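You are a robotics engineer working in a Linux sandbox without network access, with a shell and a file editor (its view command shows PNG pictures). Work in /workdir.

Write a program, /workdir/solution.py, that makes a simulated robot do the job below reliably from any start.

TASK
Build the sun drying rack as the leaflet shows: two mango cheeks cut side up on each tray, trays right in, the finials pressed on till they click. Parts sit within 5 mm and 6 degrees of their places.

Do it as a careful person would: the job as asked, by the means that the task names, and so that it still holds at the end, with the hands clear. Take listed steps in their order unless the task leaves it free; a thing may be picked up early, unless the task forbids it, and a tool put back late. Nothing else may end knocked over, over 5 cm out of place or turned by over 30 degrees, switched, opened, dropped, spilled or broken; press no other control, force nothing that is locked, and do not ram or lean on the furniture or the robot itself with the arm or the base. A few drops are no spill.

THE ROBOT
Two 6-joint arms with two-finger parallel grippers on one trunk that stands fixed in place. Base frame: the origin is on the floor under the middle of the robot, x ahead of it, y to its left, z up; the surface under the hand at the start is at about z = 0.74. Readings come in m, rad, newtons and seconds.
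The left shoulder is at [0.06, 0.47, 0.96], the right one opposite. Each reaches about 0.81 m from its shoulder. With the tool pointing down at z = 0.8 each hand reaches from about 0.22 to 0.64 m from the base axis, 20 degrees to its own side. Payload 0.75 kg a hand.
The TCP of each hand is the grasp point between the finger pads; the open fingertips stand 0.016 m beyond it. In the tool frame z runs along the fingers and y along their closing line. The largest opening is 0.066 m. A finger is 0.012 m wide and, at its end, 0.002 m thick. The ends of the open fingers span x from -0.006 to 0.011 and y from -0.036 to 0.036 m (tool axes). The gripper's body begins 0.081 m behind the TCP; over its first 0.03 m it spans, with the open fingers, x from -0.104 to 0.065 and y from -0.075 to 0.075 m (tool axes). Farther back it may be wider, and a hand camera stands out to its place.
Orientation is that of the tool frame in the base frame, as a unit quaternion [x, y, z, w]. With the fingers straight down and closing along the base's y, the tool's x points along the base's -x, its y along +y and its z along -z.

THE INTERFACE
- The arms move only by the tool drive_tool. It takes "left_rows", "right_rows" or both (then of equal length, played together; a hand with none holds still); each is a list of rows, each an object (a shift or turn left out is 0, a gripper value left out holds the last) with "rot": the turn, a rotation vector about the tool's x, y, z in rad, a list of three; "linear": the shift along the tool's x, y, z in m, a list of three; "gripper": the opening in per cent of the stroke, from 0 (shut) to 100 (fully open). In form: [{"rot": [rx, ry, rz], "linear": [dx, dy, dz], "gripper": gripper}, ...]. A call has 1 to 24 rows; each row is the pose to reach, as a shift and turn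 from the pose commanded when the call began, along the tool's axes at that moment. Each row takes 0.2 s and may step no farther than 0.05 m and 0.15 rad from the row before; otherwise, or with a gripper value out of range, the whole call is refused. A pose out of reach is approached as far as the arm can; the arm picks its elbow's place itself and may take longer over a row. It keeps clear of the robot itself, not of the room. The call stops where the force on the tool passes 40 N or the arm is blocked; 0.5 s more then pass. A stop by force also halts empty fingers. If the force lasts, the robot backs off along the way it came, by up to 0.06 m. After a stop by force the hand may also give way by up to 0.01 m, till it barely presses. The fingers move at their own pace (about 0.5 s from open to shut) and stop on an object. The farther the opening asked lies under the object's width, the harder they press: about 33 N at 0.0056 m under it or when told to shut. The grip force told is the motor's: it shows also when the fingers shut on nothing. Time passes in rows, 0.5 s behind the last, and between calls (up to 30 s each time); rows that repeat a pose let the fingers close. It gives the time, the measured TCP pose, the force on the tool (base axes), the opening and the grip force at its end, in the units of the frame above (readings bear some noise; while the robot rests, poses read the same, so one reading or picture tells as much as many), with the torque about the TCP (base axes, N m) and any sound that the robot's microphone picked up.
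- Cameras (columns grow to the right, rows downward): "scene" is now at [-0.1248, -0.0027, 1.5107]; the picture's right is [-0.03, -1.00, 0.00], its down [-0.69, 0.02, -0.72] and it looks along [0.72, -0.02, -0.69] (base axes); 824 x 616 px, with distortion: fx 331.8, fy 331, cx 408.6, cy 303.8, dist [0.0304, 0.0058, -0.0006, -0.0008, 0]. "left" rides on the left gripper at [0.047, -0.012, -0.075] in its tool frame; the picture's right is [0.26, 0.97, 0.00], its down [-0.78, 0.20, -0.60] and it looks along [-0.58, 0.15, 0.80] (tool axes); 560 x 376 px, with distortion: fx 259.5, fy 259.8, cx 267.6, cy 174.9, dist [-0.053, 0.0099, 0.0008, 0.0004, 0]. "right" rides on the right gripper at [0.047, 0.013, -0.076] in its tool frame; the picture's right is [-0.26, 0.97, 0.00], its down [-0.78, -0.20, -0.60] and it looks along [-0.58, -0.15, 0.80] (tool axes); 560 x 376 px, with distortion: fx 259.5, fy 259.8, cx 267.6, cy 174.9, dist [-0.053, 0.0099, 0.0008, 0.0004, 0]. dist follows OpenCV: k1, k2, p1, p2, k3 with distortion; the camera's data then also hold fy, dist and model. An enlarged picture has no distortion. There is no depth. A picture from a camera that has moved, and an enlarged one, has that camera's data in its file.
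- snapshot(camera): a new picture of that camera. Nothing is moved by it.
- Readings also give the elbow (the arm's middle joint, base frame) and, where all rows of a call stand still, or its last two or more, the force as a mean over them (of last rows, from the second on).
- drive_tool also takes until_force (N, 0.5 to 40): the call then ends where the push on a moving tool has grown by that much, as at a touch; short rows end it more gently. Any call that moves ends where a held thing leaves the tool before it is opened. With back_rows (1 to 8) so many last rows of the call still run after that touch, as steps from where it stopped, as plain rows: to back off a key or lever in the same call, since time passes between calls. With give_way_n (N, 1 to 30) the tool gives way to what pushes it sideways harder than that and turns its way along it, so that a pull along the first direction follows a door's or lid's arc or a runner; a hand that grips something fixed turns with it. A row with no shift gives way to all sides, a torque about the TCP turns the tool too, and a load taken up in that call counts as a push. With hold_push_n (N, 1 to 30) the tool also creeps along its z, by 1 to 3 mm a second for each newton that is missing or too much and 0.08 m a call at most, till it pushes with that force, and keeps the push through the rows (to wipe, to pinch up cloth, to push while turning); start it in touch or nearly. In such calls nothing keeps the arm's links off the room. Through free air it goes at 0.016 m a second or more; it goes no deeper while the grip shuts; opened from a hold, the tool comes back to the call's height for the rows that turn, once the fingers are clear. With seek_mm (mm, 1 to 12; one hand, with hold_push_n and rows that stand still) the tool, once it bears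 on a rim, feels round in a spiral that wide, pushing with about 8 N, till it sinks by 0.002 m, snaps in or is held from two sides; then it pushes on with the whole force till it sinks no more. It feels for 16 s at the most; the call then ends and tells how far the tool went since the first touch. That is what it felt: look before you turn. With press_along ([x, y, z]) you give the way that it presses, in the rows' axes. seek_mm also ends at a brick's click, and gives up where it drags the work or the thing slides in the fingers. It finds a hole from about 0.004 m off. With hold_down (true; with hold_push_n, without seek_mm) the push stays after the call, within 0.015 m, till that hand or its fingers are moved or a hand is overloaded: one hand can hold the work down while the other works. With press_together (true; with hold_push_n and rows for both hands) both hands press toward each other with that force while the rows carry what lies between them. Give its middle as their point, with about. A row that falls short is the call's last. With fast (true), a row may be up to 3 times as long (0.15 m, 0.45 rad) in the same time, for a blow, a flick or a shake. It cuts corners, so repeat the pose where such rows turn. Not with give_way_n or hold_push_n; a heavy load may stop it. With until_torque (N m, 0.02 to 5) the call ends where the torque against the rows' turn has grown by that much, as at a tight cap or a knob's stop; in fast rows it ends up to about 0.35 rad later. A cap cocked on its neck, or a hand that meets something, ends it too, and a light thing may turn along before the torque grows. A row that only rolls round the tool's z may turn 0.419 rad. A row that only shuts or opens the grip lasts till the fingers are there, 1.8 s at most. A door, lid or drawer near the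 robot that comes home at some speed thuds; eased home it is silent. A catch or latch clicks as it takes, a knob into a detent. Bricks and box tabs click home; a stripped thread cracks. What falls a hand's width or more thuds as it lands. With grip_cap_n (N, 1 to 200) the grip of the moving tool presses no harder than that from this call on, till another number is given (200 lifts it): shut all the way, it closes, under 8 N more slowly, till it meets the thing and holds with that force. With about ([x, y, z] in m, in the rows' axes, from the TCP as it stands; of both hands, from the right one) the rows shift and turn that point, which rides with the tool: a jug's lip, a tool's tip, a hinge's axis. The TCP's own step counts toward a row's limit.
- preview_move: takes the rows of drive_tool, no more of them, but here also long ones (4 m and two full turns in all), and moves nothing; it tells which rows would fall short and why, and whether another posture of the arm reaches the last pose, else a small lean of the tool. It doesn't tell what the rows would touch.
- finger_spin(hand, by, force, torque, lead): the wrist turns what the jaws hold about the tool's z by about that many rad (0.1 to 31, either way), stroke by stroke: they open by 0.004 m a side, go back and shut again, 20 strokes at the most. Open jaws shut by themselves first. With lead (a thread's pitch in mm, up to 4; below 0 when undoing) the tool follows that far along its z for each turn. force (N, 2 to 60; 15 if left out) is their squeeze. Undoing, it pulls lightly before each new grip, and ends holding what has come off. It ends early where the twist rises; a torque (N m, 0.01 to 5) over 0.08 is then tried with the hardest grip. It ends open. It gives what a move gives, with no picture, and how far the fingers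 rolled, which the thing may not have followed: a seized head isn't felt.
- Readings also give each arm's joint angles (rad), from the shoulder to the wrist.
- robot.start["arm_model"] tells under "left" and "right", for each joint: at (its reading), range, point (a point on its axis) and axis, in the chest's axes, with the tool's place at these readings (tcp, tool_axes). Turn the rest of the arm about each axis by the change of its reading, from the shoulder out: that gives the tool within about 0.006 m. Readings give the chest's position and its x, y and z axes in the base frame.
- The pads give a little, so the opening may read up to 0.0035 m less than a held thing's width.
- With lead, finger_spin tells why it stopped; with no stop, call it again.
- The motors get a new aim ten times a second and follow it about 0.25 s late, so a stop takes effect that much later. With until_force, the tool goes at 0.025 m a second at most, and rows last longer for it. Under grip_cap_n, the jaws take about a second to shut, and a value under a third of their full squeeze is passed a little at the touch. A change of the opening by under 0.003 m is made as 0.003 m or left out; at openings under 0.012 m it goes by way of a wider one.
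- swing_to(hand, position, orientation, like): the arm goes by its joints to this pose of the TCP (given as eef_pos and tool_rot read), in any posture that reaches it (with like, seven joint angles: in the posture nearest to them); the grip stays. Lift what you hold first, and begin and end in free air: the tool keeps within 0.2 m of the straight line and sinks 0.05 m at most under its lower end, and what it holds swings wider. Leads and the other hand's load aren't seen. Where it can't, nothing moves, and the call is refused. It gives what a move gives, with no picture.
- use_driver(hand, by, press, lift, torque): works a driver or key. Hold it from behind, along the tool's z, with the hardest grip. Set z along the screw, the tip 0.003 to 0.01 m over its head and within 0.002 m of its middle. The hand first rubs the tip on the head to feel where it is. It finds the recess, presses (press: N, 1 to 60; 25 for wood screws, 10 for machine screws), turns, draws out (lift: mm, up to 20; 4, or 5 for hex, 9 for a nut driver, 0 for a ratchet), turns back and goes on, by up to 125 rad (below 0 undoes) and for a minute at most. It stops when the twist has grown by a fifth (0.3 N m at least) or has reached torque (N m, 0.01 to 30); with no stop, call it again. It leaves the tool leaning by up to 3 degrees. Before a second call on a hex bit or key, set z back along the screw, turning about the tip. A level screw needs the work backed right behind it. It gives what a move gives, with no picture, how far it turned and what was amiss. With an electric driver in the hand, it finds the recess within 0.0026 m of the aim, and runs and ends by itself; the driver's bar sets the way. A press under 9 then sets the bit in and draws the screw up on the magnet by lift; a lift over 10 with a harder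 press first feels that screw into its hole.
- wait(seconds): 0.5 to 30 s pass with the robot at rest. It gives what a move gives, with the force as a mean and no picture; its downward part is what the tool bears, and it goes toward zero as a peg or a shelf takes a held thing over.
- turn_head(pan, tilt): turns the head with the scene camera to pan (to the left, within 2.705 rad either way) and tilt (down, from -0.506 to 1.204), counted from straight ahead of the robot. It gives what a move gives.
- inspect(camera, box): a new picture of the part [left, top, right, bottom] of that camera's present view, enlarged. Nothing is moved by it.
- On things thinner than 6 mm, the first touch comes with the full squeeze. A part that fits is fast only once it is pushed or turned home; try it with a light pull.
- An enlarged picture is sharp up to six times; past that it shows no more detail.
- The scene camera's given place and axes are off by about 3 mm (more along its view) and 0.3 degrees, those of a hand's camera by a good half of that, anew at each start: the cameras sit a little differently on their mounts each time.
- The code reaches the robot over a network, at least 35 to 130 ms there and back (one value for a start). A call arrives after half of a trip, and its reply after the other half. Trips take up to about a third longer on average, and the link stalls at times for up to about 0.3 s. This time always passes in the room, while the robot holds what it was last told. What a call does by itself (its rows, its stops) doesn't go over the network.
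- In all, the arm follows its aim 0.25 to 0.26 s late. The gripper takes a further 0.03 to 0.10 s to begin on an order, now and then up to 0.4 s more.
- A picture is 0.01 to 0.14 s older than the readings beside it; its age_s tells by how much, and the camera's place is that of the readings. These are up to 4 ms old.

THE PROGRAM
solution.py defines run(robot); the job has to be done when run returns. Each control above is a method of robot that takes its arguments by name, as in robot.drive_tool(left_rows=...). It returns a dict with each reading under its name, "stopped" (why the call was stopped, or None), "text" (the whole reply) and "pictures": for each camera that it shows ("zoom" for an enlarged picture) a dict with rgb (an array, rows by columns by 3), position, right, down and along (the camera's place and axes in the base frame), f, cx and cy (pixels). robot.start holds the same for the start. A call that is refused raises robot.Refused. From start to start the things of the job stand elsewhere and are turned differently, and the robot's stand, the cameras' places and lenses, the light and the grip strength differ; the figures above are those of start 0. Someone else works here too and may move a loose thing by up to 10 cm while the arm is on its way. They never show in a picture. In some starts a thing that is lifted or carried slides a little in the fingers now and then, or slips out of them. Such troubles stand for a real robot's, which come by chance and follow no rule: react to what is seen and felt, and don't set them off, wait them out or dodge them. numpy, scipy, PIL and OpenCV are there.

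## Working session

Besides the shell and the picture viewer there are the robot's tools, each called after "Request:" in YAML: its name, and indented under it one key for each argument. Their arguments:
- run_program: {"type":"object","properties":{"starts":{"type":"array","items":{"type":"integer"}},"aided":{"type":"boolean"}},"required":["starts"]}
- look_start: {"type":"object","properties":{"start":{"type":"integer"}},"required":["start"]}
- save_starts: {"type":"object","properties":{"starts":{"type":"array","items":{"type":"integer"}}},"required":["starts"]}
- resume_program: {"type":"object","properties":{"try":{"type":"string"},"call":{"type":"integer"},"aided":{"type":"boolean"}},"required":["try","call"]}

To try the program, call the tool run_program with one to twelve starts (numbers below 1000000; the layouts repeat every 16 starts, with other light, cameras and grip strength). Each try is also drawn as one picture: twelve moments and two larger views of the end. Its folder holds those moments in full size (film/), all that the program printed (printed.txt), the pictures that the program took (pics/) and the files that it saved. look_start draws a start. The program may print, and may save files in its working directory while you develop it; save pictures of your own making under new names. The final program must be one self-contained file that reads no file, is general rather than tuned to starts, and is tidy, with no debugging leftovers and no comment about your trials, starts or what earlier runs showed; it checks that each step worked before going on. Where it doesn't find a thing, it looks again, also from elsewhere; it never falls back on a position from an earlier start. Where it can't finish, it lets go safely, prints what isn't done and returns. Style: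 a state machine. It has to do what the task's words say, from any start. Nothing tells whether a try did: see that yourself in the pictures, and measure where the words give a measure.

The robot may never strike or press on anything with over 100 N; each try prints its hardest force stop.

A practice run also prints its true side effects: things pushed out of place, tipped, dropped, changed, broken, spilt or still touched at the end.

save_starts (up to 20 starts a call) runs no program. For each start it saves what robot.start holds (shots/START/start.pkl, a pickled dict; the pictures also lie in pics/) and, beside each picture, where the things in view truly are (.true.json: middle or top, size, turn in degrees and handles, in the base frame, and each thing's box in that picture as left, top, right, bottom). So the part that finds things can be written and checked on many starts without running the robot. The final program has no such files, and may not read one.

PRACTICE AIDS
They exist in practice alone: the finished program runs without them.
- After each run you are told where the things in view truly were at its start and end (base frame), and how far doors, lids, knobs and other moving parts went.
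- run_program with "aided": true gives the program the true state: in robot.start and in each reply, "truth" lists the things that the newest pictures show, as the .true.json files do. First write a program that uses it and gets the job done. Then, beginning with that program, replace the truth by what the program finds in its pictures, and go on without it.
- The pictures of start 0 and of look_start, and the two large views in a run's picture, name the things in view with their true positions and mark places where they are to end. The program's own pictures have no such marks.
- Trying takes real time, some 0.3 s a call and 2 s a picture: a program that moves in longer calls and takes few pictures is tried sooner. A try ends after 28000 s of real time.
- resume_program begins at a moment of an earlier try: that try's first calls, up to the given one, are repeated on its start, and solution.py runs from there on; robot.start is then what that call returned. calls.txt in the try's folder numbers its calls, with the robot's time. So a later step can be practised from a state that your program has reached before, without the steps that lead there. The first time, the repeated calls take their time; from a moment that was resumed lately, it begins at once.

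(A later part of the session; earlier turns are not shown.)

```bash
cd /workdir && ls && wc -l src/*.py && cat mk.sh
```

```text
__pycache__
cal2.pkl
coll.py
dv.py
e1.py
e2.py
e3.py
e4.py
e5.py
ed.py
fake.py
geo.py
kin.py
mk.sh
mk9.sh
mlib.py
o1.txt
o2.txt
parts0.py
pics
runs
shots
solution.py
src
src_031
start0
t1.py
t10.py
t11.py
t12.py
t13.py
t14.py
t15.py
t16.pkl
t16.py
t17.py
t18.py
t19.py
t2.py
t20.py
t21.py
t22.py
t23.py
t24.py
t25.py
t26.py
t27.py
t28.py
t29.py
t3.py
t30.py
t31.py
t32.py
t33.py
t34.py
t35.py
t36.py
t37.py
t3b.py
t4.py
t5.py
t6.py
t7.py
t8.py
t9.py
tile.py
views2.pkl
vis.py
   149 src/a_geom.py
   171 src/b_parts.py
   304 src/c_vision.py
   254 src/d_arm.py
   473 src/e_world.py
   349 src/f_skills.py
   290 src/g_build.py
   151 src/h_job.py
    21 src/x1.py
    31 src/x10.py
    31 src/x11.py
    20 src/x2.py
    27 src/x3.py
    18 src/x4.py
     9 src/x5.py
    27 src/x6.py
    21 src/x7.py
    49 src/x8.py
     5 src/x9.py
    15 src/x9b.py
    53 src/z_dev.py
  2468 total
#!/bin/bash
# mk.sh x.py [checkpoint.pkl]
cd /workdir/src; cat [a-h]_*.py z_dev.py > ../solution.py
if [ -n "$2" ]; then (cd ..; python3 -c "
import sys,zlib,base64,re
f='$2'; print('RESUME =',repr((base64.b64encode(zlib.compress(open(f,'rb').read(),9)).decode(),int(re.search(r'ck_(\d+)',f)[1]))))" >> solution.py); fi
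cat "$1" >> ../solution.py; python3 -m py_compile ../solution.py
```

```bash
cd /workdir && cat src/h_job.py src/g_build.py
```

```text
# ---------------------------------------------------------------- the state machine

MOST_STEPS, MOST_TROUBLES_IN_A_ROW, MOST_PRESSES = 130, 7, 5


class Job(Builder):
    """Each state is a method that does and checks one step; the next one follows from what the cameras last showed."""

    def __init__(self, robot):
        super().__init__(robot)
        self.trouble, self.ladder_place = None, None
        self.fitted = set()
        self.rack_in_doubt, self.rack_checked = False, False

    def next_state(self):
        """The method to run and its arguments, or None when the rack is finished."""
        if self.trouble:
            return self.recover,
        if not self.base:
            return self.survey,
        if self.rack_in_doubt:
            return self.check_rack,
        if self.holder():
            arm = self.holder()
            carries_on = arm.held.kind == "ladder" and self.ladder_place is not None
            return (self.stand_ladder, arm.held, self.ladder_place) if carries_on else (self.put_back, arm)
        if self.missing():
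            return self.search,
        for place in LADDER_PLACES:
            if not self.find("ladder", self.base.T @ place):
                return self.ladder_state(place)
        for level, place in enumerate(TRAY_PLACES):
            if not self.tray_done(place):
                return self.tray_state(level, place)
        if not self.find("roof", self.base.T @ ROOF_PLACE):
            return self.lay_roof,
        for pin, place in enumerate(FINIAL_PLACES):
            if not self.finial_on(place):
                return self.set_finial, pin
            if pin not in self.clicked and self.presses[pin] < MOST_PRESSES:
                return self.press_finial, pin
        return None if self.rack_checked else (self.check_rack,)

    def ladder_state(self, place):
        """A fallen ladder goes first: to its place or into a holder, after being laid on the base if no one grip serves."""
        spare = sorted(self.spare_ladders(), key=lambda ladder: norm(ladder.at - self.base.at) - tilt_of(ladder.T))
        ways = [(ladder, target) for ladder in spare for target in [place] + self.holder_places() * ladder.fallen
                if self.is_free(target, ladder)]
        for ladder, self.ladder_place in ways:
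            if self.plan(ladder, self.base.T @ self.ladder_place):
                return self.stand_ladder, ladder, self.ladder_place
        for ladder, self.ladder_place in ways:
            if not ladder.fallen:
                return self.stand_ladder, ladder, self.ladder_place
            with suppress(Trouble):
                plan, self.ladder_place = self.stopover(ladder, self.base.T @ self.ladder_place)[0], None
                return self.move, ladder, plan
        raise Trouble("no way to bring a ladder to its place", *spare)

    def tray_state(self, level, place):
        """A tray is fitted first, then drawn out to where the fingers have room for its cheeks, and slid in again."""
        (blocking, area), tray = self.in_the_way(), self.tray_on(place)
        if tray and tray.is_at(self.base.T @ place, 0.03) and not self.empty_places(tray):
            return self.push_in, tray, place
        if blocking:
            return self.move_aside, blocking, [area]
        if tray:
            self.fitted.add(level)
            return self.draw_out, tray
        tray = self.nearest("tray", area.T)
        if level not in self.fitted or not self.empty_places(tray):
            return self.slide_in, tray, place
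        if not tray.is_at(area.T, 0.012, 8):
            return self.bring_tray, tray
        astray = [cheek for cheek in self.riders(tray) if not any(cheek.is_at(T) for T in tray.T @ CHEEK_PLACES)]
        empty = self.empty_places(tray)
        if len(astray) > 1 or astray and not empty:
            return self.move_aside, astray, [area]
        cheek = astray[0] if astray else self.nearest("cheek", tray.T @ empty[0])
        return self.lay_cheek, tray, min(empty, key=lambda place: norm(apply(tray.T, place[:3, 3]) - cheek.at)), cheek

    def empty_places(self, tray):
        return [place for place in CHEEK_PLACES if not self.find("cheek", tray.T @ place)]

    def tray_done(self, place):
        tray = self.find("tray", self.base.T @ place)
        return tray and not self.empty_places(tray)

    def search(self):
        for look in (self.look_near_lost, self.look_round):
            views = self.missing() and look()
            if views:
                self.find_again(views)
        if self.missing():
            raise Trouble(f"a {self.missing()[0]} was not found")
        self.lost = []

    def recover(self):
        """Takes the hands clear of what they may touch, and forgets the parts that are lost or may have been knocked."""
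        lost = list(self.trouble.lost)
        if any(part.kind == "ladder" for part in lost):
            lost, self.rack_in_doubt = lost + self.spare_ladders(), True
        for arm in (self.left, self.right):
            if self.base and np.all(np.abs(apply(inv(self.base.T), arm.tool()[:3, 3])) < (0.13, 0.12, 0.25)):
                self.rack_in_doubt = True
            with suppress(Trouble):
                if not arm.held and arm.opening > 0.003 and arm.reply[arm.hand + "_gripper_force"] > 2:
                    arm.set_fingers(arm.opening + 0.01)
                if arm.held or self.gap(arm.balls()) < 0.02:
                    self.withdraw(arm)
        self.lost += [part for part in self.parts if part in lost and part not in {**self.left.load, **self.right.load}]
        self.parts = [part for part in self.parts if part not in self.lost]

    def undone(self):
        if not self.base:
            return ["the whole rack"]
        steps = [("a ladder", self.find("ladder", self.base.T @ place)) for place in LADDER_PLACES]
        steps += [(f"tray {level + 1} with its cheeks", self.tray_done(place)) for level, place in enumerate(TRAY_PLACES)]
        steps += [("the roof", self.find("roof", self.base.T @ ROOF_PLACE))]
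        steps += [("a finial", self.finial_on(place) and pin in self.clicked) for pin, place in enumerate(FINIAL_PLACES)]
        return [name for name, done in steps if not done]

    def finish(self):
        """Lets go of whatever is still held, takes the hands away and says what is not done."""
        for arm in 2 * (self.left, self.right):
            with suppress(Trouble):
                if arm.held:
                    self.put_back(arm)
                self.rest(arm)
        print("Not done: " + ", ".join(self.undone()) if self.undone() else "The rack is built.")

    def run(self):
        troubles = 0
        for _ in range(MOST_STEPS):
            action = None
            try:
                action, *arguments = self.next_state() or (None,)
                if not action or troubles > MOST_TROUBLES_IN_A_ROW and action != self.recover:
                    break
                checkpoint(self, action.__name__)
                action(*arguments)
                self.trouble = None
                troubles *= action in (self.recover, self.search, self.check_rack, self.put_back)
            except Trouble as trouble:
                log("TROUBLE", self.robot.n, trouble)
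                self.trouble, troubles = trouble, troubles + 1
            self.rack_checked = action == self.check_rack
            self.rack_in_doubt &= not self.rack_checked
        self.finish()


# ---------------------------------------------------------------- the leaflet's steps

# Places in the base's frame, and the cheeks' places in a tray's frame.
LADDER_PLACES = [planar(0, 0.065, 0.010), planar(0, -0.065, 0.010, np.pi)]
TRAY_PLACES = [shift(-0.017, 0, 0.038 + 0.046 * level) for level in range(3)]
ROOF_PLACE = shift(z=0.174)
FINIAL_PLACES = [shift(x, y, 0.184) for x in (0.046, -0.046) for y in (-0.065, 0.065)]
LOADING_PLACE = shift(x=-0.167)
CHEEK_PLACES = [shift(0.0165, y, 0.004) for y in (0.027, -0.027)]
PIN_TOP, PEG = 0.195, 0.013
TRAY_END = 0.0695 * EX
# The spread of each kind's pose in its place.
PLAY = {"ladder": np.array([0.0015, 0.0015, 0.003, 0.015, 0.015, 0.01]),
        "tray": np.array([0.004, 0.001, 0.0005, 0.003, 0.003, 0.01]),
        "roof": np.array([0.0015, 0.0015, 0.003, 0.015, 0.015, 0.01]),
        "finial": np.array([0.001, 0.001, 0.003, 0.01, 0.01, 0])}
PRESS_FORCES = (13, 19, 25, 30)


class Builder(Hands):
    """The single steps of the assembly."""

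    def __init__(self, robot):
        super().__init__(robot)
        self.clicked, self.presses = set(), Counter()

    def find(self, kind, T, *limits):
        """The part of this kind that lies at T, or None."""
        return next((part for part in self.all(kind) if part.is_at(T, *limits)), None)

    def nearest(self, kind, T):
        if not self.loose(kind):
            raise Trouble(f"a {kind} lies where it can't be taken from")
        return min(self.loose(kind), key=lambda part: norm(part.at - T[:3, 3]))

    def hover(self, arm, place, offset, distance, *lines):
        """Brings the held part near its place, and the other camera to sight lines (heading, elevation) on it.

        Returns the points that are worth watching."""
        self.carry(arm, self.base.T @ offset @ place)
        points = np.r_[corners(arm.held), corners(arm.held, self.base.T @ place)]
        self.watch(arm, points, [(SIDE[arm.hand] * heading, elevation, distance) for heading, elevation in lines])
        return points

    def enter(self, arm, onto, place, mates, points):
        """Lowers the held part past the place where its mates (pegs or holes) meet those of the part onto.

        Where it comes to rest on their chamfers, it is eased towards their middle."""
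        middle = shift(*np.mean(mates, 0))
        for _ in range(3):
            self.align(arm, onto, shift(z=0.004) @ place, points, 0.0013, middle, height=0.45)
            self.move_held(arm, onto.T @ shift(z=-0.008) @ place, 0.02, free=False)
            for depth in (0.009, 0.010, 0.011, None):
                self.watch(arm, points)
                log("  entered", mm(inv(onto.T @ place) @ arm.held.T), arm.reply[arm.hand + "_wrist_force"])
                off = apply(inv(onto.T) @ arm.held.T, mates) - apply(place, mates)
                if off[:, 2].max() < -0.0035 and norm(off[:, :2], axis=1).max() < 0.003:
                    return
                if not depth or norm(off[:, :2], axis=1).max() > 0.004:
                    break
                arm.nudge(onto.T @ shift(*-0.7 * off.mean(0)[:2], -depth) @ place @ inv(arm.grip), free=False)
            self.lift(arm, 0.016)
        raise Trouble(f"the {arm.held.kind} does not go into its place")

    def leave_at(self, arm, place, points):
        """Lets the held part go, and looks with both cameras whether it is in its place."""
        part = arm.held
        self.release(arm, self.base.T @ place, 0.012)
        count, share = self.locate([self.picture(self.other(arm), points), self.picture(arm)], {part: PLAY[part.kind]})
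        log("  confirm", self.robot.n, part.kind, count, round(share, 2), mm(inv(self.base.T @ place) @ part.T))
        if share < 0.4 or not part.is_at(self.base.T @ place):
            raise Trouble(f"the {part.kind} is not in its place")

    def point_at(self, part, touches, offset, choice=0):
        """Brings the shut fingers of one hand near the part, for one of the touches. Returns the arm and the touch."""
        plans = self.options(part, part.T, touches)
        if not plans:
            raise Trouble(f"the {part.kind} is out of the fingertips' reach")
        _, arm, touch, _, _ = plans[choice % len(plans)]
        self.make_way(arm, part.T @ touch.T)
        self.travel(arm, part.T @ offset @ touch.T, 0)
        self.recheck(part, self.picture(arm), 0.25)
        return arm, touch

    # -- ladders

    def fetch_ladder(self, ladder, goal):
        """Lifts a ladder. One that has to turn round is stood on the mat half way, between the loosened fingers."""
        if self.plan(ladder, goal):
            return self.fetch(ladder, goal)

        def swings(first, second):
            same = first.arm is second.arm and first.grasp.T[:3, 1] @ second.grasp.T[:3, 1] > 0.9
            return same and first.arm.line(second.there @ first.grasp.T, second.there @ second.grasp.T)

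        first, second = self.stopover(ladder, goal, GRASPS["rung"], swings)
        arm = first.arm
        log("turn via", mm(inv(self.base.T) @ first.there), mm(first.grasp.T), mm(second.grasp.T))
        self.pick(arm, ladder, first.grasp)
        self.lift(arm, 0.028)
        self.lower(arm, first.there)
        arm.load = {}
        arm.set_fingers(arm.width + 0.005)
        ladder.T = planar(*ladder.at[:2], MAT_Z, yaw_of(ladder.T))
        arm.slide(ladder.T @ second.grasp.T, 0.07)
        arm.settle(ladder.T @ second.grasp.T, 0.002)
        self.close_on(arm, ladder, second.grasp)
        self.lift(arm, 0.028)
        return arm

    def spare_ladders(self):
        return [ladder for ladder in self.all("ladder") if not any(map(ladder.is_at, self.base.T @ LADDER_PLACES))]

    def holder_places(self):
        """The places of a ladder in the holders, either way round."""
        return [inv(self.base.T) @ holder.T @ IN_HOLDER @ planar(0, 0, 0, turn)
                for turn in (np.pi, 0) for holder in self.all("holder")]

    def is_free(self, place, ladder):
        ignore = (ladder, *self.all("base", "holder", "mat"))
        return self.gap(placed(self.base.T @ place, ladder.shape.balls), ignore) > 0

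    def stand_ladder(self, ladder, place):
        arm = self.holder() or self.fetch_ladder(ladder, self.base.T @ place)
        lines = ((15, 20), (70, 20)) if place[1, 3] * SIDE[arm.hand] < 0 else ((0, 30), (32, 18))
        points = self.hover(arm, place, shift(z=0.024), 0.28, *lines)
        self.enter(arm, self.base, shift(z=PEG) @ place, [-0.046 * EX, 0.046 * EX], points)
        self.move_held(arm, self.base.T @ shift(z=-0.001) @ place, 0.02, free=False)
        self.leave_at(arm, place, points)

    # -- trays and cheeks

    def in_the_way(self):
        """The small parts that lie on the loading place."""
        area = Part("tray", self.base.T @ LOADING_PLACE)
        found = []
        for part in self.loose("cheek") + self.loose("finial"):
            balls = placed(inv(area.T) @ part.T, part.shape.balls) * [1, 1, 0, 0]
            if area.shape.distance(balls[:, :3], balls[:, 3], 1) < 0.010:
                found.append(part)
        return found, area

    def tray_on(self, place):
        """The tray whose far end lies on these ledges, however far in, or None."""
        offsets = ((tray, apply(inv(self.base.T @ place) @ tray.T, TRAY_END) - 0.02 * EX) for tray in self.all("tray"))
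        return next((tray for tray, offset in offsets if np.all(np.abs(offset) < (0.065, 0.025, 0.02))), None)

    def bring_tray(self, tray):
        place = self.base.T @ LOADING_PLACE
        self.set_down(self.fetch(tray, place), place)

    def slide_in(self, tray, place):
        """Takes the tray by its knob and slides it along the ledges till its front bar meets the posts."""
        if not self.plan(tray, self.base.T @ place):
            self.bring_tray(tray)
        arm = self.fetch(tray, self.base.T @ place)
        points = self.hover(arm, place, shift(-0.127, 0, 0.003), 0.26, (40, 40), (80, 15))
        self.align(arm, self.base, place @ shift(-0.115, 0, 0.003), points, 0.0016, shift(x=0.065))
        for x, z in ((-0.075, 0.003), (-0.012, 0.002), (0, 0.0005), (0.0005, 0)):
            self.move_held(arm, self.base.T @ place @ shift(x, 0, z), 0.04, free=False)
            self.watch(arm, points)
            depth = apply(inv(self.base.T @ place), tray.at)[0]
            log("  in", x, mm(inv(self.base.T @ place) @ tray.T), arm.reply[arm.hand + "_wrist_force"])
            if depth < x - 0.008:
                raise Trouble("the tray sticks")
            if depth > -0.0015:
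                break
        self.leave_at(arm, place, points)

    def push_in(self, tray, place):
        """Pushes on the knob of a tray that stands out a little, with the tip of the shut fingers."""
        arm, touch = self.point_at(tray, GRASPS["tray front"], shift(x=-0.018))
        arm.settle(tray.T @ shift(x=-0.008) @ touch.T, 0.0015)
        for beyond in (0.0005, 0.002, 0.004):
            arm.slide(self.base.T @ place @ shift(x=beyond) @ touch.T, 0.02, free=False)
            reached = apply(inv(self.base.T @ place) @ arm.tool() @ inv(touch.T), 0 * EX)[0]
            log("  pushed", beyond, reached)
            if reached > -0.001:
                break
        arm.slide(self.base.T @ place @ shift(x=-0.02) @ touch.T, 0.04, free=False)
        self.shift_with_riders(tray, self.base.T @ place)
        self.check_rack()
        if not tray.is_at(self.base.T @ place):
            raise Trouble("the tray does not go right in")

    def draw_out(self, tray):
        """Draws the tray out of the rack and sets it on the loading place."""
        place = self.base.T @ LOADING_PLACE
        plan = self.plan(tray, place)
        if not plan:
            raise Trouble("the tray's knob is out of reach")
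        self.check_bare(self.other(plan.arm), tray, place)
        self.pick(plan.arm, tray, plan.grasp)
        tray.origins = [place]
        level = planar(*apply(tray.T, TRAY_END), yaw_of(tray.T)) @ shift(*-TRAY_END)
        self.move_held(plan.arm, level @ shift(-0.004, 0, 0.003), 0.03, free=False)
        self.withdraw(plan.arm)
        self.put_down(plan.arm, place)

    def withdraw(self, arm):
        """Takes the hand clear: with a tray that is between the ladders to the front, else upwards."""
        x, y, z = apply(inv(self.base.T), (arm.held or self.base).at)
        if arm.held in self.all("tray") and x > -0.135 and abs(y) < 0.02 and z > BASE_TOP:
            self.move_held(arm, self.base.T @ shift(-0.177, 0, z + 0.001), 0.05, free=False)
        else:
            self.back_off(arm, (0.03, 0), (0.02, 0.015), (0.01, 0.025), free=False)

    def lay_cheek(self, tray, place, cheek):
        self.put_down(self.fetch(cheek, tray.T @ place), tray.T @ place, tray)

    # -- roof and finials

    def ladder_at(self, side):
        """The ladder on the left (side > 0) or on the right, and the base's frame counted from it."""
        place = LADDER_PLACES[int(side < 0)]
        return self.find("ladder", self.base.T @ place), inv(place)

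    def lay_roof(self):
        """The ladders may lean, so the roof is tipped and threaded onto the pins of one, then of the other."""
        arm = self.fetch(self.all("roof")[0], self.base.T @ ROOF_PLACE)
        first = SIDE[arm.hand]
        points = self.hover(arm, ROOF_PLACE, shift(z=0.036), 0.25, (65, 30))
        for side in (first, -first):
            ladder, frame = self.ladder_at(side)
            tipped = shift(0, 0.065 * side, PIN_TOP) @ pose(rx(rad(5) * -first)) @ shift(y=-0.065 * side)
            self.enter(arm, ladder, frame @ tipped, [(x, 0.065 * side, 0) for x in (-0.046, 0.046)], points)
        self.move_held(arm, self.base.T @ shift(z=0.008) @ ROOF_PLACE, 0.02, free=False)
        self.move_held(arm, self.base.T @ ROOF_PLACE, 0.02, free=False)
        self.leave_at(arm, ROOF_PLACE, points)

    def finial_on(self, place):
        return self.find("finial", self.base.T @ shift(z=0.003) @ place, 0.008, 25)

    def set_finial(self, pin):
        """Sets a finial on the pin, where it rests just short of its seat."""
        place = FINIAL_PLACES[pin]
        side = np.sign(place[1, 3])
        spare = [part for part in self.all("finial") if part not in map(self.finial_on, FINIAL_PLACES)]
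        finial = max(spare, key=lambda part: part.at[2] + 0.1 * side * part.at[1])
        arm = self.fetch(finial, self.base.T @ place)
        points = self.hover(arm, place, shift(z=0.023), 0.20, (75, 20))
        ladder, frame = self.ladder_at(side)
        self.enter(arm, ladder, frame @ shift(z=PIN_TOP - place[2, 3]) @ place, [0 * EZ], points)
        self.clicked = self.clicked | {pin} if arm.snapped else self.clicked - {pin}
        self.leave_at(arm, place, points)

    def press_finial(self, pin):
        """Presses on the middle of the finial's top with the tip of the shut fingers, harder and harder till it clicks."""
        place = FINIAL_PLACES[pin]
        finial, (ladder, frame) = self.finial_on(place), self.ladder_at(place[1, 3])
        finial.T = ladder.T @ frame @ place @ shift(z=0.0013)
        self.presses[pin] += 1
        arm, grasp = self.point_at(finial, GRASPS["finial top"], shift(z=0.018), 2 * (self.presses[pin] - 1))
        T, arm.sound = finial.T @ grasp.T, ""
        log("press", arm.hand, mm(inv(self.base.T) @ T))
        with suppress(Trouble):
            for force in PRESS_FORCES:
                for _ in range(3):
                    if not arm.sound and arm.miss(T) > 0.0022:
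                        arm.slide(shift(z=0.006) @ T, 0.04)
                        arm.settle(shift(z=0.006) @ T, 0.0012)
                        arm.slide(T, 0.02, free=False)
                        log("  touch", mm(inv(T) @ arm.tool()))
                if not arm.sound:
                    arm.press(finial.at, force)
                    log("  pressed", force, arm.snapped, mm(inv(T) @ arm.tool()), arm.reply[arm.hand + "_wrist_force"])
        if not arm.snapped:
            raise Trouble("the finial did not click")
        self.clicked.add(pin)
        self.back_off(arm, (0.02, 0.005), (0.012, 0.02))

    def check_rack(self):
        """Looks at the rack from both sides and measures anew how it stands and how far in its trays are."""
        points = np.r_[corners(self.base), corners(self.base, shift(z=0.18) @ self.base.T)]
        views = []
        for arm in (self.left, self.right):
            with suppress(Trouble):
                self.rest(self.other(arm))
                views += self.views_of(arm, points, [(-SIDE[arm.hand] * heading, 28, 0.36) for heading in (15, 55)])
        if not views:
            raise Trouble("the rack can't be looked at")
        self.locate(views, {self.base: AT_REST})
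        parts = self.racked("ladder", "tray", "roof", "finial")
        shares = fit(views, self.parts, {part: PLAY[part.kind] for part in parts}, (0.0003, 0.001), borne=self.borne)
        log("  rack", self.robot.n, mm(inv(self.all("mat")[0].T) @ self.base.T), [(p.kind, shares[p][0], round(float(shares[p][1]), 2), mm(inv(self.base.T) @ p.T)) for p in parts])
        gone = [part for part in parts if shares[part][0] > 25 and shares[part][1] < 0.3]
        if gone:
            raise Trouble(f"a {gone[0].kind} is no longer in the rack", *gone, *(r for part in gone for r in self.riders(part)))
```

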